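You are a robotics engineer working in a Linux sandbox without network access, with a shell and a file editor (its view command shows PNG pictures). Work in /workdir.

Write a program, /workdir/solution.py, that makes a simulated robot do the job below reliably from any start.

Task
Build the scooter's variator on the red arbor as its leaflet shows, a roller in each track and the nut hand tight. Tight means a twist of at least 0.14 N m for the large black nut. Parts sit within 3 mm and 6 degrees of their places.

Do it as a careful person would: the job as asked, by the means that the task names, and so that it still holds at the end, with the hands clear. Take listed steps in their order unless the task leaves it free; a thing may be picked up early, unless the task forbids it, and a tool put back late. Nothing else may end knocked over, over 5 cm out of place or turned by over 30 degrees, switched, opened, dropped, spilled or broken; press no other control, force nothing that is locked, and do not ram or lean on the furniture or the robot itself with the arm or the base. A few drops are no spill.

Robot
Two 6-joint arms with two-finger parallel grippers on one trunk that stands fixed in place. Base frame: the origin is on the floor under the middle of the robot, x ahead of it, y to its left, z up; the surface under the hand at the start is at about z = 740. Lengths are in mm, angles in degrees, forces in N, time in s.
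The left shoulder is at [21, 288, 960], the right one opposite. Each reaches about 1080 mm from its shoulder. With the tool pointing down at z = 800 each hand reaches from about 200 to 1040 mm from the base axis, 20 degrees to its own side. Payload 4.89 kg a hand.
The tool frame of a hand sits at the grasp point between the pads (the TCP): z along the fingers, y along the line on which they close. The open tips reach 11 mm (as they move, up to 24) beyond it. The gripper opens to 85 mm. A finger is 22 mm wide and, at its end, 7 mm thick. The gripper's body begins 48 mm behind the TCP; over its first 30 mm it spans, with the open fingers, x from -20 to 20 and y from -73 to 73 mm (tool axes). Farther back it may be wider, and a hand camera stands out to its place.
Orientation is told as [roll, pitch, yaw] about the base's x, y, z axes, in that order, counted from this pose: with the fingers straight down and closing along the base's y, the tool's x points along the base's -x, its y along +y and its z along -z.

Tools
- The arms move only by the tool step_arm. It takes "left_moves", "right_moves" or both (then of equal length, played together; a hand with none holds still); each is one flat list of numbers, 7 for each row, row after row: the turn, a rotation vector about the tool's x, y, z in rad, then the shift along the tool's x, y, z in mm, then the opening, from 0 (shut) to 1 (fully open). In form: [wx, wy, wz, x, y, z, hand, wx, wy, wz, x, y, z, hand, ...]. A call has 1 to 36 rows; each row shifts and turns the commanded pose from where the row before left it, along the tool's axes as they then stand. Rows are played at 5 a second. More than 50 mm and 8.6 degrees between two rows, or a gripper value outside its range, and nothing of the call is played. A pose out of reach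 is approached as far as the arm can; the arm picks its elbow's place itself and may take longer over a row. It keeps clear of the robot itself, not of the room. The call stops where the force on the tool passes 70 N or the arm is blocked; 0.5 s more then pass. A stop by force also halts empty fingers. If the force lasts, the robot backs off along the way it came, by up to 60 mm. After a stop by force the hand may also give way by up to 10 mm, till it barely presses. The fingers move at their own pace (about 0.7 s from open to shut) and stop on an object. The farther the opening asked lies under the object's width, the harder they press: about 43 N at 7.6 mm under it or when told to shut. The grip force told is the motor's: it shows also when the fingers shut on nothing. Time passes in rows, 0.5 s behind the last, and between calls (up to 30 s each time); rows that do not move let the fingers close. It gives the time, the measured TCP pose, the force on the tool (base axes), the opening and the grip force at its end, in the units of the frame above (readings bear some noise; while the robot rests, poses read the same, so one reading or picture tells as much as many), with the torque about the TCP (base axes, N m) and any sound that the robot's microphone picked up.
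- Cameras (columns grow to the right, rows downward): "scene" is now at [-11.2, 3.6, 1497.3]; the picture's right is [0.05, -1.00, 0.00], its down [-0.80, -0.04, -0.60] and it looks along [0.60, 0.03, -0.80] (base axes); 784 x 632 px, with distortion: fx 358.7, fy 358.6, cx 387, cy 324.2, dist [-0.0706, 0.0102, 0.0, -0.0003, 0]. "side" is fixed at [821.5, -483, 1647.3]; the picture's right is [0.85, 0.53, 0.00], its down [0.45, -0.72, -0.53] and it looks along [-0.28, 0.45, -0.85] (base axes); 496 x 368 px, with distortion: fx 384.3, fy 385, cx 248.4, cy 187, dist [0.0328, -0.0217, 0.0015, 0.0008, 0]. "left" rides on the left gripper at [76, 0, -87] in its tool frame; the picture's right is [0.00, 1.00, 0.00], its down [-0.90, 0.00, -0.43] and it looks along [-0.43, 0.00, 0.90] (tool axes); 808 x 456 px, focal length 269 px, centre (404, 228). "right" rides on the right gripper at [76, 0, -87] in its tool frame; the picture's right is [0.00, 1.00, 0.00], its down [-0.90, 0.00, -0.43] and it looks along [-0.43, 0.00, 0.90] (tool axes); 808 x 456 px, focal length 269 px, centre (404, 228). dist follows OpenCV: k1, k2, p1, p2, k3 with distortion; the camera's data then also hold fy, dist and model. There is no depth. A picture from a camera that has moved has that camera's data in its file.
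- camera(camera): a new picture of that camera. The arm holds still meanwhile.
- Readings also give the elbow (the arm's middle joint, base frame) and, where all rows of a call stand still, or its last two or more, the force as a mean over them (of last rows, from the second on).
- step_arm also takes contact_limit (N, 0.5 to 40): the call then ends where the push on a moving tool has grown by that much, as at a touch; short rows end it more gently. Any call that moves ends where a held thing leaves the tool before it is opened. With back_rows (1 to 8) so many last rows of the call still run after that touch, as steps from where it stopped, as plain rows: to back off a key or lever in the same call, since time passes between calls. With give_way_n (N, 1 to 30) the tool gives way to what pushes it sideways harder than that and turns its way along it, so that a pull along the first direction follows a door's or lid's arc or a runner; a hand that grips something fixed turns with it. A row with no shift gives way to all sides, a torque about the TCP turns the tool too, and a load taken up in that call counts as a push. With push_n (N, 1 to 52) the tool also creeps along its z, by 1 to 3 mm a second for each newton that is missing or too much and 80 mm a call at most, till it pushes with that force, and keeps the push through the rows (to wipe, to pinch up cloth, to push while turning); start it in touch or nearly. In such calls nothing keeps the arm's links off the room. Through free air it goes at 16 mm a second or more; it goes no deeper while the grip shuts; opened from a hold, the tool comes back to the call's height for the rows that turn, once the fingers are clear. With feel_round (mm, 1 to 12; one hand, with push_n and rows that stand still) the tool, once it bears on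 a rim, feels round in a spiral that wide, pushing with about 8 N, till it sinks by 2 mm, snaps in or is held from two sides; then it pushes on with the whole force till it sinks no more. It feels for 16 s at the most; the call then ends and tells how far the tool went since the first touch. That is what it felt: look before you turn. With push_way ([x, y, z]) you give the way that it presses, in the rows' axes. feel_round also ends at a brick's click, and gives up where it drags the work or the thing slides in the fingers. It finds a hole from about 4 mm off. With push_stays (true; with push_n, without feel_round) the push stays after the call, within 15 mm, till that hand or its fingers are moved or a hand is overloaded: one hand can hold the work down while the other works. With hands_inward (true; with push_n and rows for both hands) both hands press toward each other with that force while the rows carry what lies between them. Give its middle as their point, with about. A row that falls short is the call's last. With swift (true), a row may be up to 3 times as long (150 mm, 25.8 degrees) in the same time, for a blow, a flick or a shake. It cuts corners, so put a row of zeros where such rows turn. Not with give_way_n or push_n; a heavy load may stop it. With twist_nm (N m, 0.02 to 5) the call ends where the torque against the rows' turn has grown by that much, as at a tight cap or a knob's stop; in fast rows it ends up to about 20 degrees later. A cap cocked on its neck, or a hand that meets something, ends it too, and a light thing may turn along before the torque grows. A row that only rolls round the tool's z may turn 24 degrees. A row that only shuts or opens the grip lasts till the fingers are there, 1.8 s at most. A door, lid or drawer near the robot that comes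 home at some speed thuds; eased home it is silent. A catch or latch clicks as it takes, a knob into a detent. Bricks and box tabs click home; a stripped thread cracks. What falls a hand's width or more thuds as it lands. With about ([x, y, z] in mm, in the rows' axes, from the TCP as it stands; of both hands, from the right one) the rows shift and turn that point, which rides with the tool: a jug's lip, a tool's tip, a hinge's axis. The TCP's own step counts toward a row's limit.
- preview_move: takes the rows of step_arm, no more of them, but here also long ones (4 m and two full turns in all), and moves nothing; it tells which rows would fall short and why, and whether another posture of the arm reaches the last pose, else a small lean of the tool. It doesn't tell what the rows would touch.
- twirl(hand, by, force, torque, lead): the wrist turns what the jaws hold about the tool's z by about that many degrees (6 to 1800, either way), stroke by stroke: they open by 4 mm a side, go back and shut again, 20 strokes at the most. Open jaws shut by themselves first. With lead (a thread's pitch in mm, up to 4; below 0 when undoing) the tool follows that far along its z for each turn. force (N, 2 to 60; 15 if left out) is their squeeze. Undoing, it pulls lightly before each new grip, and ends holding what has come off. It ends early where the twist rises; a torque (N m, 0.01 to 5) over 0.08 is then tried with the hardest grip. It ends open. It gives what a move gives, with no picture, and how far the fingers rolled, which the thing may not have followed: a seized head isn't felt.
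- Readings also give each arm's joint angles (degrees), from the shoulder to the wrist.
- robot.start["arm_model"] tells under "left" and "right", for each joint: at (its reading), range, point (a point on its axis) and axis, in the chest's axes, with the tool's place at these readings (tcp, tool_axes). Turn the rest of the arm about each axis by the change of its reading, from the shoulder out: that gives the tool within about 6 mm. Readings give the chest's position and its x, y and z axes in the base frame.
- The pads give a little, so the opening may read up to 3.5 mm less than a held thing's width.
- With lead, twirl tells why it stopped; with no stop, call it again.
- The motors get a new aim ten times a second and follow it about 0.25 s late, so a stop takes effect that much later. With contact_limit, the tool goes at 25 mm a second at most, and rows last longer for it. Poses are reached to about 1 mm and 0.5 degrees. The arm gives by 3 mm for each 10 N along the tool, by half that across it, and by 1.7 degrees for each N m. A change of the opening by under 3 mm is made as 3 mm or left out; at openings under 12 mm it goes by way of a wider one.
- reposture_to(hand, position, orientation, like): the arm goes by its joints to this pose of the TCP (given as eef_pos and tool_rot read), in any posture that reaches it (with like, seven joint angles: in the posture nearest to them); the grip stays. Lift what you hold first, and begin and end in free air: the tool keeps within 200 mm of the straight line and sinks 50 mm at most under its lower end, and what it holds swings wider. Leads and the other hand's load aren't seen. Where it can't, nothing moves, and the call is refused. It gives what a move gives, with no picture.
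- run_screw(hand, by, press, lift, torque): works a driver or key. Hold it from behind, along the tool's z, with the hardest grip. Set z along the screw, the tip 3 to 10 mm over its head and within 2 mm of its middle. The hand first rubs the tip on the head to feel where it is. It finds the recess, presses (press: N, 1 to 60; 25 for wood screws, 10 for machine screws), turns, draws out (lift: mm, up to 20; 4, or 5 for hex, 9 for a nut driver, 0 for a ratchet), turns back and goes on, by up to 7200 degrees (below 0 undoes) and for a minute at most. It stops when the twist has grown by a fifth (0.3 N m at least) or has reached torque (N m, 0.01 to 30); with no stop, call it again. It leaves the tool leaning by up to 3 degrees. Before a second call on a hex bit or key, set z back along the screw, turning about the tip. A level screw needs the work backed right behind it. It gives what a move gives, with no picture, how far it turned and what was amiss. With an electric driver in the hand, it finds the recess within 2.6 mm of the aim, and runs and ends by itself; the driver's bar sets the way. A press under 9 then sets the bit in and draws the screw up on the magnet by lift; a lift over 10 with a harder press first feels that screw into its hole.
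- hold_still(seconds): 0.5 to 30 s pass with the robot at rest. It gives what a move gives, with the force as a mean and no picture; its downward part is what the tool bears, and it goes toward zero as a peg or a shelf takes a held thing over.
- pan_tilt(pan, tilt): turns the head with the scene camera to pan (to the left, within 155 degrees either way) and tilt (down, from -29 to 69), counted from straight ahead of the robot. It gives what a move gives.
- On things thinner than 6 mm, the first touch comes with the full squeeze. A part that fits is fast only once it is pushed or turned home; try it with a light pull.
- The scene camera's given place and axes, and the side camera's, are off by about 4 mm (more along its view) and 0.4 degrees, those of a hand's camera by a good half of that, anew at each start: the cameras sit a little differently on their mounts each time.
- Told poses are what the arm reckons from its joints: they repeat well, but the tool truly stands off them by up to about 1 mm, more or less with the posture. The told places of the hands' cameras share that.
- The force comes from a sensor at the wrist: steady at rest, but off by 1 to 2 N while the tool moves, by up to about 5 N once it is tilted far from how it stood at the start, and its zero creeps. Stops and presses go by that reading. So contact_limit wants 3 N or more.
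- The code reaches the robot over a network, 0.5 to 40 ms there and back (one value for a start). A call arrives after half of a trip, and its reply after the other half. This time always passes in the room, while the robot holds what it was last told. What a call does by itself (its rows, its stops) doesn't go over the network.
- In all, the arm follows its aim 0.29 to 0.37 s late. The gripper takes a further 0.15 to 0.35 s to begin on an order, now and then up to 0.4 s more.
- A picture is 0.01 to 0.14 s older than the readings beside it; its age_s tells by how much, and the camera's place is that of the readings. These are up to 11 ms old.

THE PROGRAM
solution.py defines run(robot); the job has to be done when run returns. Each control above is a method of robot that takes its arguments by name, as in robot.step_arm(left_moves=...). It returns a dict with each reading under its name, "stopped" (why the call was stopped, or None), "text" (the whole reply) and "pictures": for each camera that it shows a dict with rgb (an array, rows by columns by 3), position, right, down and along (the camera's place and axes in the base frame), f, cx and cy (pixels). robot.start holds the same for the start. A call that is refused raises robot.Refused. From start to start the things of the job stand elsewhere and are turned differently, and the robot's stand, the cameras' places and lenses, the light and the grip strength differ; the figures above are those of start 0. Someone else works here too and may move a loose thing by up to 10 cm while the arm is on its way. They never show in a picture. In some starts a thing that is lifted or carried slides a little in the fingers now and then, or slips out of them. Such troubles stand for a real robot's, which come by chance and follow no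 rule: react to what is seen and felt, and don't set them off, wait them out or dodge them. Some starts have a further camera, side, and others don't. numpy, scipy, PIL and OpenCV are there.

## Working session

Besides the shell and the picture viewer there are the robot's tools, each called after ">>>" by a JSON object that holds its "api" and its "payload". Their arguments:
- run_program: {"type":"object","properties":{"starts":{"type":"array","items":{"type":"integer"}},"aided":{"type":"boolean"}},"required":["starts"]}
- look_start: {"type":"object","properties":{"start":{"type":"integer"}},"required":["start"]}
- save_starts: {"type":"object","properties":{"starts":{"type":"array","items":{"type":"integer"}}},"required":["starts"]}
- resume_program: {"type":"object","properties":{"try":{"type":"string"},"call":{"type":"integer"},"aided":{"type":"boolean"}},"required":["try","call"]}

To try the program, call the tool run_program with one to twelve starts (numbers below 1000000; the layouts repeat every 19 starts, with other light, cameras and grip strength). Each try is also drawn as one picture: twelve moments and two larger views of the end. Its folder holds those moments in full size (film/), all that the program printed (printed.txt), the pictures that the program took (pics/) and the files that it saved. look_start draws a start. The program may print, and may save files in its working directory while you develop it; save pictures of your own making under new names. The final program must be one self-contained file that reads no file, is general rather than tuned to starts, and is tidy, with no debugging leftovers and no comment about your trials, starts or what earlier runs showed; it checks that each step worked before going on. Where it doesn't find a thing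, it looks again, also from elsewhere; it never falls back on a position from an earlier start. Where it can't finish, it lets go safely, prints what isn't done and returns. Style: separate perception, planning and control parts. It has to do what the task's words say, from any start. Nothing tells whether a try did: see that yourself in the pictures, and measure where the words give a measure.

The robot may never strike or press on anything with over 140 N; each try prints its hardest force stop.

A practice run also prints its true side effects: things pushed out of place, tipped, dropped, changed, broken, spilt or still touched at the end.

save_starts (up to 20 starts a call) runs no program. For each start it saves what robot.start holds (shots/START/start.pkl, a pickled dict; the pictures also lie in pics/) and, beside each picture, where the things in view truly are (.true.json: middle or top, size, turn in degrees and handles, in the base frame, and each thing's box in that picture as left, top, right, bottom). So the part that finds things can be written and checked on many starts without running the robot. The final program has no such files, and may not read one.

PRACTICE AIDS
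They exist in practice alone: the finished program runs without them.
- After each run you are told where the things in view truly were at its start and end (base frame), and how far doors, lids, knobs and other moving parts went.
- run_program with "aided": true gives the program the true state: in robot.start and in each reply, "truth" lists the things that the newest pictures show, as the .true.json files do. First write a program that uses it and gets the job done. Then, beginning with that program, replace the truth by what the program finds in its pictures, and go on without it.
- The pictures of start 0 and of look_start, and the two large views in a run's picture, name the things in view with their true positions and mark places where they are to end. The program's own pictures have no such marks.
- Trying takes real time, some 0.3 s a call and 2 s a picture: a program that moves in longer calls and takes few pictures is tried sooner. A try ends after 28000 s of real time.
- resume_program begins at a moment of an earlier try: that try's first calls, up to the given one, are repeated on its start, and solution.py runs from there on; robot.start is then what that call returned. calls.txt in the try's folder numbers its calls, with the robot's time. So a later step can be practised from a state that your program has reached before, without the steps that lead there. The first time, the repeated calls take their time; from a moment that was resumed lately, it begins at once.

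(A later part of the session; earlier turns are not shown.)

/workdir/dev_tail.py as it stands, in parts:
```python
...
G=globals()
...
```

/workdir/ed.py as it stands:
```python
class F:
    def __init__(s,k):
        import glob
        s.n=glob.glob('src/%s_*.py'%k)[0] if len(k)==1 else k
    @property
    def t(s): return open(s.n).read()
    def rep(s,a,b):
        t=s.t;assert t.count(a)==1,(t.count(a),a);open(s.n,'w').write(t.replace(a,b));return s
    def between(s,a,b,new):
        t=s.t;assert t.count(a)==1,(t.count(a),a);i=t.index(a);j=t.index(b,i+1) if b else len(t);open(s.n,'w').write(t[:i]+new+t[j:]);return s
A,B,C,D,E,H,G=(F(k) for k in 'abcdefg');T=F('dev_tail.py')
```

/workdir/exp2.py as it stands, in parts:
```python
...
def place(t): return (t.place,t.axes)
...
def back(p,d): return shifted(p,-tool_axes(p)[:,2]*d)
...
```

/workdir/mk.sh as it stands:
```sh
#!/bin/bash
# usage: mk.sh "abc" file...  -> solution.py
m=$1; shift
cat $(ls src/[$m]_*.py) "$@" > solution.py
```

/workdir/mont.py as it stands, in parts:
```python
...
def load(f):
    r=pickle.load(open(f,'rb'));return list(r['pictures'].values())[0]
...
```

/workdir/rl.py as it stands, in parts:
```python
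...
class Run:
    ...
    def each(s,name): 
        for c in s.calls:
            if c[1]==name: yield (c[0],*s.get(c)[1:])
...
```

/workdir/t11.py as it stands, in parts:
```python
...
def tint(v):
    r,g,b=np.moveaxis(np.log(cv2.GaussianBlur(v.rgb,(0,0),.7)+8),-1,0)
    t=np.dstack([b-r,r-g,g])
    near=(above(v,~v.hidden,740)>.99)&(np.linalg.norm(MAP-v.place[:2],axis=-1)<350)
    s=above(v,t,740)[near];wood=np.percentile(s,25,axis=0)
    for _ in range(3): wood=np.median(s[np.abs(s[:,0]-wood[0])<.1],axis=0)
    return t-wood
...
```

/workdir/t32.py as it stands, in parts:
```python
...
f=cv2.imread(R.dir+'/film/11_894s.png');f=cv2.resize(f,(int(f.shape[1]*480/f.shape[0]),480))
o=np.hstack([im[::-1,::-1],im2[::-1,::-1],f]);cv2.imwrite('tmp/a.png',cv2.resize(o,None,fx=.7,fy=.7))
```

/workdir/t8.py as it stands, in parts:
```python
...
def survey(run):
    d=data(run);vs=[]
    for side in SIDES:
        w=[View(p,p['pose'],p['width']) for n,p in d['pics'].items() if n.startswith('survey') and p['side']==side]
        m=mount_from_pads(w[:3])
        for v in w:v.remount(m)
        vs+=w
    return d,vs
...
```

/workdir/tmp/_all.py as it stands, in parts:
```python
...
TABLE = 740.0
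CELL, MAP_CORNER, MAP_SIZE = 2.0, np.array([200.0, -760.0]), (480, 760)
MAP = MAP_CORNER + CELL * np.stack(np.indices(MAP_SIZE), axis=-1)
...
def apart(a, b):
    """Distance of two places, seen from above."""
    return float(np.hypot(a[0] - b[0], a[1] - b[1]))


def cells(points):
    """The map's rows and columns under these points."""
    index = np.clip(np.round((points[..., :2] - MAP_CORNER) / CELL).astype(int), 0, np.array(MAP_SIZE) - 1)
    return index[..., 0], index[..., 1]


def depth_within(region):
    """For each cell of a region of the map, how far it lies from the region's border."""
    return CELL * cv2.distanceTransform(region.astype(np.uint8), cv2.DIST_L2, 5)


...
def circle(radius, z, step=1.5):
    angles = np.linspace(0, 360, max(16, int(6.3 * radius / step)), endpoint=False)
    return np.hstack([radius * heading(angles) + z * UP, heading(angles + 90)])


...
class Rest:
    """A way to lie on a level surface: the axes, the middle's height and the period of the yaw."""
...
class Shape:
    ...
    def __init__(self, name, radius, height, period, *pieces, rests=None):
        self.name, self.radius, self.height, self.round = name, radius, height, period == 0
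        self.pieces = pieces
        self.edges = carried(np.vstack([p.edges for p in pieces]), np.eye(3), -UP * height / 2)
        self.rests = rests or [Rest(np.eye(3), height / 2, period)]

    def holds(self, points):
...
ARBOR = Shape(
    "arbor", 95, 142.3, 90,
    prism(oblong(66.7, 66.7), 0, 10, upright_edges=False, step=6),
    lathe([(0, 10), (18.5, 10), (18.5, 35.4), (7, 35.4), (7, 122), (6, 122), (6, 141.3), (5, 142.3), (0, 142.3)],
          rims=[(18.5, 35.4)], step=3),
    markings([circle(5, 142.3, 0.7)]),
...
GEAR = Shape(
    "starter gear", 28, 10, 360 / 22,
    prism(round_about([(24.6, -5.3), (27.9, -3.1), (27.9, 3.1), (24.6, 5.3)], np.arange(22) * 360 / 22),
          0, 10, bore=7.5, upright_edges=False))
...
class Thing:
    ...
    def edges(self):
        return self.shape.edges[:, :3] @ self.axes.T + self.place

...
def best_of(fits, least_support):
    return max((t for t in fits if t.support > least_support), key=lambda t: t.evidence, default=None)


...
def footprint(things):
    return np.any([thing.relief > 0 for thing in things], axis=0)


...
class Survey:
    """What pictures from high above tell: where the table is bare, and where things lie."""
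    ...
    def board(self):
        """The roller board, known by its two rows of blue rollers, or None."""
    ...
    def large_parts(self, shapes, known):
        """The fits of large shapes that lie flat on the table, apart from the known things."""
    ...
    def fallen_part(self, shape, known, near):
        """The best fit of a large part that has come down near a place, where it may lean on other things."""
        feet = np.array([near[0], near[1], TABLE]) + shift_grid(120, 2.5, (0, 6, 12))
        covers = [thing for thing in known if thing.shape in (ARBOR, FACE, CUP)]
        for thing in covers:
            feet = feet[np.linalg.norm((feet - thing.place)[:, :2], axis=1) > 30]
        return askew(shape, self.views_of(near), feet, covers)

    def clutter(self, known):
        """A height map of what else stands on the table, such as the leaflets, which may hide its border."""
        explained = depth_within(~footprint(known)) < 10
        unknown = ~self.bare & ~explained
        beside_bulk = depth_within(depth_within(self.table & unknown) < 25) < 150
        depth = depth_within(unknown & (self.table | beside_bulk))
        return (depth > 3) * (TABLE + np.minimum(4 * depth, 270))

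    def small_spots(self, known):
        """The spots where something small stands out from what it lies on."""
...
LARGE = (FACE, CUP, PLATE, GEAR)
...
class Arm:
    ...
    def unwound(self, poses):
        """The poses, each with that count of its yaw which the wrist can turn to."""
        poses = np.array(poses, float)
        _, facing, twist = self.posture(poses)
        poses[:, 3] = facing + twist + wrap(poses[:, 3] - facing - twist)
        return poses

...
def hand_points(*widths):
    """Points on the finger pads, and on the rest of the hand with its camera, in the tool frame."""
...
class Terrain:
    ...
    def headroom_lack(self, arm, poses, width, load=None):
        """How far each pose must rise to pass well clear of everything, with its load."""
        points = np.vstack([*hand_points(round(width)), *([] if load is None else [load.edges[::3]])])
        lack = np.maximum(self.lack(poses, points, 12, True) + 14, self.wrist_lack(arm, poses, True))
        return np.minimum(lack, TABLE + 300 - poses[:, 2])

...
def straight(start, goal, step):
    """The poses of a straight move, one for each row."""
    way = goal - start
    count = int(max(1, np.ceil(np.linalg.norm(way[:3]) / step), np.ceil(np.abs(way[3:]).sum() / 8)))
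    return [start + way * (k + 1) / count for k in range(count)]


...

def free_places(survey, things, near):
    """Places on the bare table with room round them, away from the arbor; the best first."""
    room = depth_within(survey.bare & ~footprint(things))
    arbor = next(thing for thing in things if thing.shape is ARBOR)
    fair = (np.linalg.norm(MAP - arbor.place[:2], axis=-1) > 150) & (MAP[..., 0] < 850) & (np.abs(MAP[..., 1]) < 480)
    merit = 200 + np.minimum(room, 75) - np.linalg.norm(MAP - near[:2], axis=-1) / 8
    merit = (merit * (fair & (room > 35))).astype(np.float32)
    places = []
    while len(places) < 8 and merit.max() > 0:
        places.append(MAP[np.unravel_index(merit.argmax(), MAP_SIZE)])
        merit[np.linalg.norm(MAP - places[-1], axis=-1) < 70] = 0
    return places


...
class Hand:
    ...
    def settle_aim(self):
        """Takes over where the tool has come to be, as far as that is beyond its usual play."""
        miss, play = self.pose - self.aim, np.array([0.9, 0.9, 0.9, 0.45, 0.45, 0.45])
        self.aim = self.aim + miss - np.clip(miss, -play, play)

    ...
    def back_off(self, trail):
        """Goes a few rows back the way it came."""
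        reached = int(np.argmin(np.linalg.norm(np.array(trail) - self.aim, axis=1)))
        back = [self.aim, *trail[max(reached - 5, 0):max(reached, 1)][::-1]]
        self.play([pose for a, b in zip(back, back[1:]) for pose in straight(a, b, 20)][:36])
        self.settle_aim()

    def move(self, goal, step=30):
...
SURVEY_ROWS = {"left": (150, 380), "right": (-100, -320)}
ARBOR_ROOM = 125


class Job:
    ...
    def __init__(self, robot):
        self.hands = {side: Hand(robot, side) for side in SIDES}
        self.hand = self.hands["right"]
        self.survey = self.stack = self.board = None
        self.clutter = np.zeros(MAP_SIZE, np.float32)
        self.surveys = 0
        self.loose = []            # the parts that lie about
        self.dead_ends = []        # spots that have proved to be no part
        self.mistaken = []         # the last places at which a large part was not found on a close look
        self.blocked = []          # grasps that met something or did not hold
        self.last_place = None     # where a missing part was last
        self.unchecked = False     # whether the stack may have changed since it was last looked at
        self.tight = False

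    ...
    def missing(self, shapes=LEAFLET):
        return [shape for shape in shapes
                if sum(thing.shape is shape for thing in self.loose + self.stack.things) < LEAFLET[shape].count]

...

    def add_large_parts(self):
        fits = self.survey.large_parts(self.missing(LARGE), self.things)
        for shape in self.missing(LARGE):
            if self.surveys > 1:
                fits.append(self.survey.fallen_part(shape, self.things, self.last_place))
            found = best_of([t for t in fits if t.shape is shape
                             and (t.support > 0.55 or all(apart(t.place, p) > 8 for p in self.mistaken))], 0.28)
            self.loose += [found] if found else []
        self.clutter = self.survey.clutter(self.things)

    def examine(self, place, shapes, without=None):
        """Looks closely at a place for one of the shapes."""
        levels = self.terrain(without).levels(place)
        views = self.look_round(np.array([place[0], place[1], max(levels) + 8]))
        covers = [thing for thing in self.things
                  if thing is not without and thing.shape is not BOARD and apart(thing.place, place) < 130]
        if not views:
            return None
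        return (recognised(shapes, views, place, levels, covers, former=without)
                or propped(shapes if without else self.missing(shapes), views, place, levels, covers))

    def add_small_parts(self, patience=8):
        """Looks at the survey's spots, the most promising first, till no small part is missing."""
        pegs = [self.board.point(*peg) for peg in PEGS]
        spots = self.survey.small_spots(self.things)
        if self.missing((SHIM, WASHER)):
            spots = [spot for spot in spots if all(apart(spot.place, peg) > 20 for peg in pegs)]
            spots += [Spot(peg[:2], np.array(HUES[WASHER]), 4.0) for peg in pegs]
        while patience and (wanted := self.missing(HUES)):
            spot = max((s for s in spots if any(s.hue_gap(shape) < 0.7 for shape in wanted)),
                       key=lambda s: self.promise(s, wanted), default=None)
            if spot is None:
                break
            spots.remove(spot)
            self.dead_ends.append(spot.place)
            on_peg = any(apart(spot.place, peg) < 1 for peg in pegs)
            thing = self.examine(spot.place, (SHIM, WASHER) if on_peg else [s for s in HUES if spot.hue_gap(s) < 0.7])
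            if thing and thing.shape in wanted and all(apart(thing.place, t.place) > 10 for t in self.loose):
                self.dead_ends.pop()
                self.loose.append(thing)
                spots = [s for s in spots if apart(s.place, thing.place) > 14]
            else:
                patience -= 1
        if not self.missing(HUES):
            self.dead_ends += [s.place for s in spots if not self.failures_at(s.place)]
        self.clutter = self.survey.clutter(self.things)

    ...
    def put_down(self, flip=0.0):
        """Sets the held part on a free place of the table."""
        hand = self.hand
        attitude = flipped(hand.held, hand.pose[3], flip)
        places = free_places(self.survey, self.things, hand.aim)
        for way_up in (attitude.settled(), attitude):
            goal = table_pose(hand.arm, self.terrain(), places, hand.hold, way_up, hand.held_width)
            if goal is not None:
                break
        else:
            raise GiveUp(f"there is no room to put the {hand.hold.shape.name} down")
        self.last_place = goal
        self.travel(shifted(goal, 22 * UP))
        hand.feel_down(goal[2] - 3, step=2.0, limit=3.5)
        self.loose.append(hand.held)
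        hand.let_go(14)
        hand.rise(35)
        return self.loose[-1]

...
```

```bash
cd /workdir && cat > tmp/e.py <<'EOF'
from ed import *
C.rep('''        self.rests = rests or [Rest(np.eye(3), height / 2, period)]
''','''        self.hull = np.vstack([circle(radius * k / 3, z * height / 2, 14)[:, :3] for k in (0.3, 1, 2, 3) for z in (-1, 1)])
        self.rests = rests or [Rest(np.eye(3), height / 2, period)]
''')
E.rep('''        points = np.vstack([*hand_points(round(width)), *([] if load is None else [load.edges[::3]])])
''','''        points = np.vstack([*hand_points(round(width)), *([load.shape.hull @ load.axes.T + load.place] if load else [])])
''')
E.between('def free_places(','    places = []\n','''def free_places(survey, things, clutter, near):
    """Other places on the bare table with room for a slanted hand round them, away from the arbor; the best first."""
    room = depth_within(survey.bare & ~footprint(things))
    wrist_room = np.minimum(depth_within(clutter < TABLE + 100), MAP[..., 0] - 180)
    arbor = next(thing for thing in things if thing.shape is ARBOR)
    from_arbor, way = (np.linalg.norm(MAP - place[:2], axis=-1) for place in (arbor.place, near))
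    fair = (room > 35) & (from_arbor > 150) & (way > 50) & (MAP[..., 0] < 850) & (np.abs(MAP[..., 1]) < 480)
    merit = fair * (200 + np.minimum(room, 75) + np.minimum(wrist_room, 250) / 4 - way / 8)
''')
G.rep('places = free_places(self.survey, self.things, hand.aim)','places = free_places(self.survey, self.things, self.clutter, hand.aim)')
G.rep('''        self.surveys = 0
''','''        self.foreign = np.zeros(MAP_SIZE, bool)  # where bulky things stand that are not of this job
        self.surveys = 0
''')
G.between('    def add_large_parts(self):','    def examine(','''    def credible(self, thing):
        """Whether a fit of a large part is good enough for the place where it lies."""
        doubtful = self.foreign[cells(thing.place)] or any(apart(thing.place, place) < 8 for place in self.mistaken)
        least = 0.55 if doubtful else 0.28 if thing.shape is GEAR else 0.45
        return thing.support > least and apart(thing.place, self.stack.arbor.place) < WORK_RADIUS

    def add_large_parts(self):
        fits = self.survey.large_parts(self.missing(LARGE), self.things)
        for shape in self.missing(LARGE):
            if self.surveys > 1:
                fits.append(self.survey.fallen_part(shape, self.things, self.last_place))
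            found = best_of([t for t in fits if t.shape is shape and self.credible(t)], 0)
            self.loose += [found] if found else []
        self.clutter = self.survey.clutter(self.things)
        if not self.foreign.any() and not self.missing(LARGE):
            self.foreign = depth_within(self.clutter < TABLE + 60) < 25

''')
G.rep('ARBOR_ROOM = 125\n','ARBOR_ROOM, WORK_RADIUS = 125, 560\n')
G.rep('''        spots = self.survey.small_spots(self.things)
''','''        spots = [s for s in self.survey.small_spots(self.things) if apart(s.place, self.stack.arbor.place) < WORK_RADIUS]
''')
H.rep('''        """Goes a few rows back the way it came."""''','''        """Feels its way a few rows back."""''')
H.rep('''for pose in straight(a, b, 20)][:36])
        self.settle_aim()
''','''for pose in straight(a, b, 20)][:36], contact_limit=20)
        self.aim = self.arm.unwound([self.pose])[0]
''')
EOF
PYTHONPATH=. python3 tmp/e.py && ./mk.sh a-g dev_tail.py && python3 -c "import solution" && ls runs | tail -12 && cat rl.py t31.py
```

```text
026_start8
026_start9
027_start100
027_start101
027_start102
027_start103
027_start104
027_start105
027_start106
027_start107
027_start108
027_start109
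# offline access to a recorded run:  R=Run('019_start1'); R.call(n) -> (name,args,kw,result); R.view(n)
from dev import *
import os
M=use()
SH={v.name:v for v in vars(M).values() if isinstance(v,M.Shape)}
class Run:
    def __init__(s,run):
        s.dir=glob.glob('runs/%s*'%run)[0] if not os.path.isdir('runs/'+run) else 'runs/'+run
        s.start,s.log,s.calls=pickle.load(open(s.dir+'/log.pkl','rb'));s.cache={}
    def truth(s,n):
        while s.log[n-1][0]!='camera': n-=1
        return s.log[n-1][2].get('truth') or []
    def rgb(s,n,side):
        fs=sorted((f for f in glob.glob(s.dir+'/pics/*.png') if '/000_' not in f),key=lambda f:int(f.split('/')[-1].split('_')[0]))
        f=fs[sum(c[0]=='camera' for c in s.log[:n])-1];assert side in f
        return cv2.imread(f)[...,::-1]
    def un(s,x):
        if isinstance(x,tuple) and x and isinstance(x[0],str):
            if x[0]=='#view':
                _,n,side,pose,w,mount,hue=x
                if n not in s.cache:
                    if len(s.cache)>24: s.cache.clear()
                    p=dict(s.log[n-1][2]['pictures'][side]);p['rgb']=s.rgb(n,side);s.cache[n]=v=M.View(p,pose,w,mount,hue);v.n=n;v.side=side
                return s.cache[n]
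            if x[0]=='#thing': return M.Thing(SH[x[1]],*x[2:])
            if x[0]=='#shape': return SH[x[1]]
            if x[0]=='#stack':
                st=M.Stack(dict(zip(M.SIDES,s.un(x[1]))))
                for t in s.un(x[2]): st.parts[t.shape].append(t)
                return st
        if isinstance(x,list): return [s.un(y) for y in x]
        return x
    def get(s,c): return c[1],s.un(c[2]),{k:s.un(v) for k,v in c[3].items()},s.un(c[4])
    def call(s,n,name=None): return s.get(min((c for c in s.calls if name in(None,c[1])),key=lambda c:abs(c[0]-n)))
    def each(s,name): 
        for c in s.calls:
            if c[1]==name: yield (c[0],*s.get(c)[1:])
def near_truth(R,n,p):
    t=min(R.truth(n) or [None],key=lambda t:t and np.linalg.norm(t['centre']-p));return t
from rl import *
for a in sys.argv[1:]:
    r,n=a.split(':');R=Run(r);_,a,kw,res=R.call(int(n),'recognised')
    t=(recognised(*a,**kw) or propped(*a)).plain();tr=near_truth(R,int(n),t.place)
    print(t.place.round(1),'y%.0f l%.1f s%.2f'%(t.yaw,t.lean,t.support),tr['centre'],tr['tilt'])
    st=R.call(int(n),'read_stack')[1][0]
    ter=Terrain([u for u in a[4]],np.zeros(MAP_SIZE,np.float32));arms=[Arm(R.start,s) for s in SIDES]
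    for f in(mounting_grasps,moving_grasps):
        print([(g.side,g.pose.round().tolist(),round(g.width),round(g.opening),round(float(g.cost),1)) for g in f(t,arms,ter)[:3]])
    if os.environ.get('D'):
      for ang in(75,60,45):
       for pitch in (0,-20,-35,-50):
        o=[]
        for aside in(-8,-5,-2,0,2,5,8):
            yaw=t.yaw+ang;w=float(np.ptp(t.edges@heading(yaw+90)))
            p=arms[0].unwound([moving_pose(t,w,yaw,pitch,0,aside)]);pads,rest=hand_points(round(w+8),round(w))
            p[:,2]+=np.maximum(ter.lack(p,pads,2,False)+1,0)
            o.append('%.1f/%.0f/%.0f'%(t.place[2]-p[0,2]-(pads@tool_axes(p)[:,2].T).min(),tip_reach(w)-t.seen_from(p[0]).place[2],ter.lack(p,rest,4,False)[0]))
        print(ang,pitch,round(w),o)
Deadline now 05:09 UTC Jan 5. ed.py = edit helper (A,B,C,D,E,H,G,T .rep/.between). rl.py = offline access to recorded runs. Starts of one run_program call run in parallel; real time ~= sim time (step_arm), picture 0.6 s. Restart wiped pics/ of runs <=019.
019 (aided): start13 complete; start0 washer slipped onto board, couldn't regrip; start1 rollers 'do not go in'.
020: washer CAN be pinched on a flat top if tips touch it (press 0..8); shim NOT with pitch 0 (rides up/lost at lift). Rings are octagon-like in collision (25.2..26.9, 28.8..30.4). lg.py RUN a-b prints calls. x_ring.py = experiment tail.
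022: 0,1,3,4 complete; 2 failed (slide could not be set upright); 13 = shim exp
022: shim on flat can't be pinched at any pitch (pad collision = box +-11, tip+0.4). Undo twirl stop: 'it has come off its thread and is still held'. Face slipped twice when gripped ~10deg off hub's corners -> regrip on flats.
Mover: once per run in ~half the starts, any loose thing (mv.py RUN lists). t20.py = flip grasp test. Ideas not done: shim recovery by dragging to a board corner / table edge.
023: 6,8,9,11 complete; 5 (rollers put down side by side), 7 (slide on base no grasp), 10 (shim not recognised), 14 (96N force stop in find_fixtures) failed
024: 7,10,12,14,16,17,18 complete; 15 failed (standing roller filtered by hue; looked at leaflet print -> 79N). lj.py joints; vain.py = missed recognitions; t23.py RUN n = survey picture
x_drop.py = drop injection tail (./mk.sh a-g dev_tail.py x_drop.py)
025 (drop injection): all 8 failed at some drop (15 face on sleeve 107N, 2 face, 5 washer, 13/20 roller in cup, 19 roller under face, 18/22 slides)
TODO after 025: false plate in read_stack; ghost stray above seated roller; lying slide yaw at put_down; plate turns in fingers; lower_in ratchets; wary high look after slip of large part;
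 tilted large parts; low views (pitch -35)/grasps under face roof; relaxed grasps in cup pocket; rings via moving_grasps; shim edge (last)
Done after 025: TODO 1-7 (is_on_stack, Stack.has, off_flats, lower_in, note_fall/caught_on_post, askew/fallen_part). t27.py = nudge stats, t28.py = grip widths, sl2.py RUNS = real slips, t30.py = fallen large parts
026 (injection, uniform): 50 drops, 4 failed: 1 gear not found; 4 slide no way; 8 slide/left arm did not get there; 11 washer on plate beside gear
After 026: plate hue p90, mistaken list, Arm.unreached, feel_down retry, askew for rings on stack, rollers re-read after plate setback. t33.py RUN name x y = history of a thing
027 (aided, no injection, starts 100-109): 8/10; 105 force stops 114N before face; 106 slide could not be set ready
```

```bash
cd /workdir && cat > tmp/t.py <<'EOF'
from rl import *
ims=[]
for r in ('027_start106','027_start105','027_start101','027_start103'):
    R=Run(r);n,a,kw,res=next(R.each('Survey'))
    S=Survey(a[0]);ar=S.arbor();bo=S.board();known=[ar,bo]
    fits=S.large_parts(LARGE,known)
    known+=[best_of([t for t in fits if t.shape is s],0.28) for s in LARGE]
    print(r,[(t.shape.name[-5:],round(t.support,2),round(apart(t.place,ar.place))) for t in known])
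    cl=S.clutter(known)
    im=np.clip(S.tint[...,2:]*80+128,0,255).repeat(3,2).astype(np.uint8)
    im[depth_within(cl<TABLE+60)<25,2]=255
    im[footprint(known),1]=200
    for near,c in(((807,30),(255,0,0)),(ar.place,(0,255,255))):
        pl=free_places(S,known,cl,np.array(near))
        for k,p in enumerate(pl):
            i,j=cells(p);cv2.putText(im,str(k),(int(j)-4,int(i)+4),0,0.45,c,1)
    ims.append(im)
cv2.imwrite('tmp/a.png',np.vstack([np.hstack(ims[:2]),np.hstack(ims[2:])]))
EOF
PYTHONPATH=. python3 tmp/t.py
```

```text
Traceback (most recent call last):
  File "/workdir/tmp/t.py", line 1, in <module>
    from rl import *
  File "/workdir/rl.py", line 2, in <module>
    from dev import *
  File "/workdir/dev.py", line 2, in <module>
    from mont import *
  File "/workdir/mont.py", line 1, in <module>
    import pickle,cv2,numpy as np
ModuleNotFoundError: No module named 'cv2'
```

View /workdir/tmp/a.png

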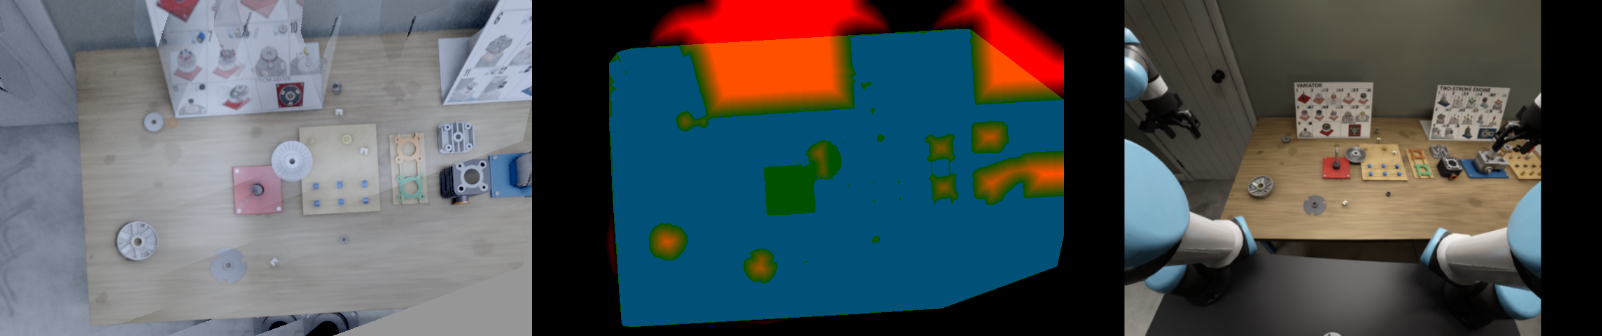

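```bash
cd /workdir && cp tmp/t.py t34.py && python3 t34.py
```

```text
027_start106 [('arbor', 0.73, 0), ('board', 0.71, 246), (' face', 0.83, 184), ('r cup', 0.57, 372), ('plate', 0.69, 236), (' gear', 0.42, 415)]
027_start105 [('arbor', 0.61, 0), ('board', 0.75, 240), (' face', 0.7, 125), ('r cup', 0.51, 375), ('plate', 0.57, 234), (' gear', 0.36, 355)]
027_start101 [('arbor', 0.67, 0), ('board', 0.78, 253), (' face', 0.77, 166), ('r cup', 0.54, 375), ('plate', 0.55, 170), (' gear', 0.32, 410)]
027_start103 [('arbor', 0.67, 0), ('board', 0.83, 226), (' face', 0.83, 183), ('r cup', 0.57, 340), ('plate', 0.64, 187), (' gear', 0.44, 141)]
```

View /workdir/tmp/a.png

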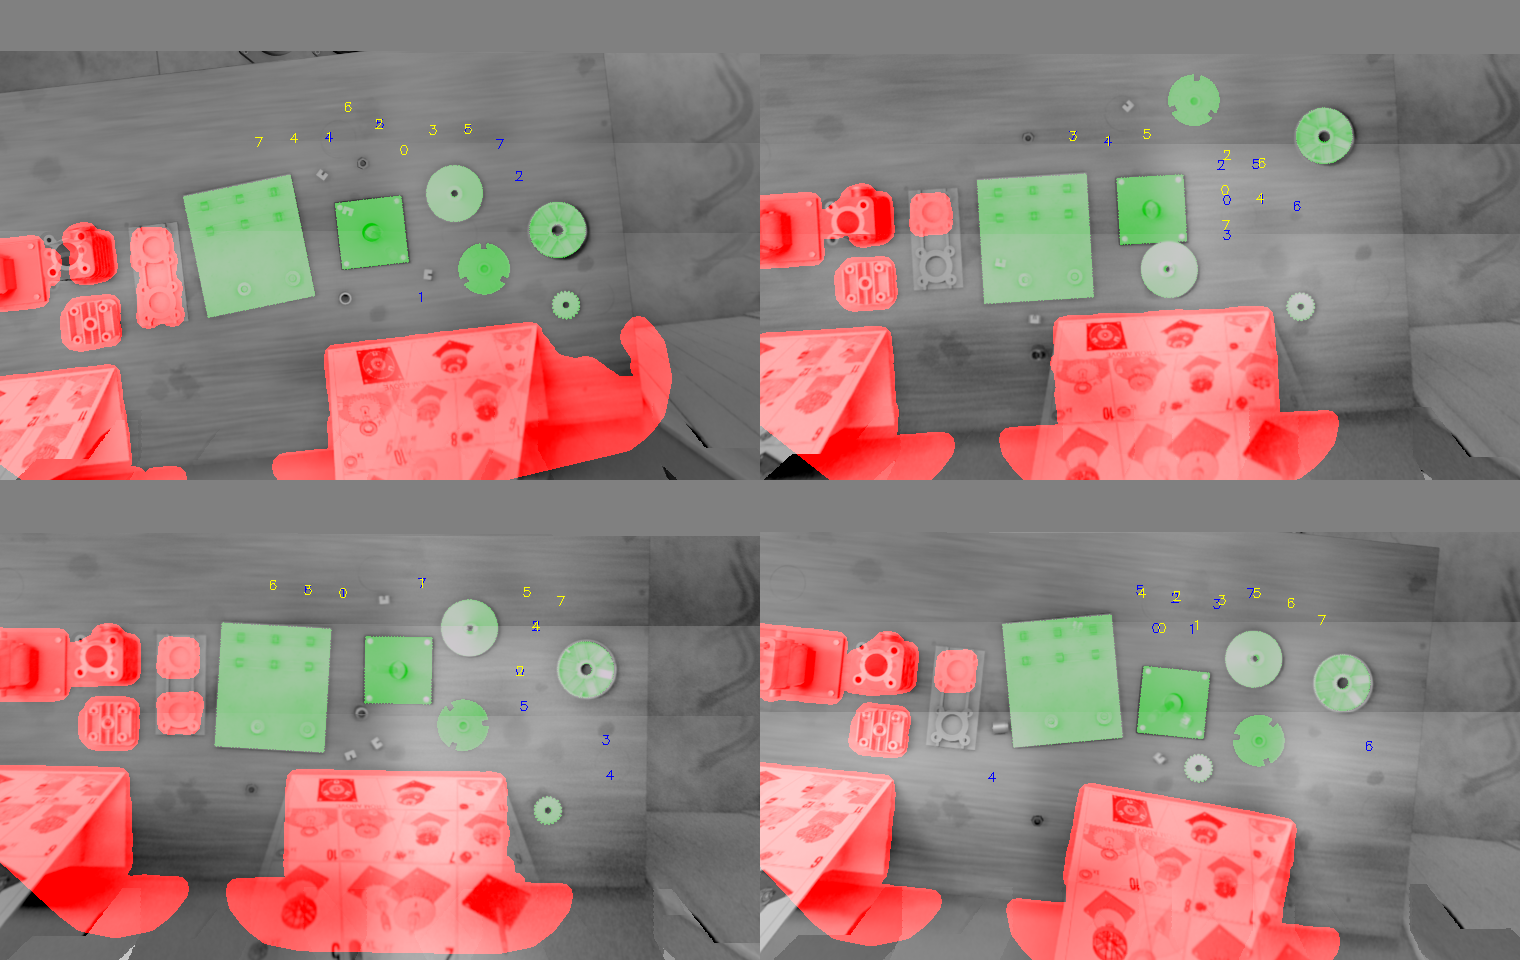

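```bash
cd /workdir && cat > tmp/e.py <<'EOF'
from ed import *
E.rep('''    fair = (room > 35) & (from_arbor > 150) & (way > 50) & (MAP[..., 0] < 850) & (np.abs(MAP[..., 1]) < 480)
''','''    fair = (room > 35) & (wrist_room > 130) & (from_arbor > 150) & (way > 50) & (np.abs(MAP) < [850, 480]).all(axis=-1)
''')
G.rep('''        least = 0.55 if doubtful else 0.28 if thing.shape is GEAR else 0.45
        return thing.support > least and apart(thing.place, self.stack.arbor.place) < WORK_RADIUS
''','''        return thing.support > (0.55 if doubtful else 0.25) and apart(thing.place, self.stack.arbor.place) < WORK_RADIUS
''')
EOF
PYTHONPATH=. python3 tmp/e.py && ./mk.sh a-g dev_tail.py && python3 -c "import solution" && df -h /workdir | tail -1; du -sh runs
```

```text
/dev/vda        252G  7.8G   74G  10% /
6.3G	runs
```

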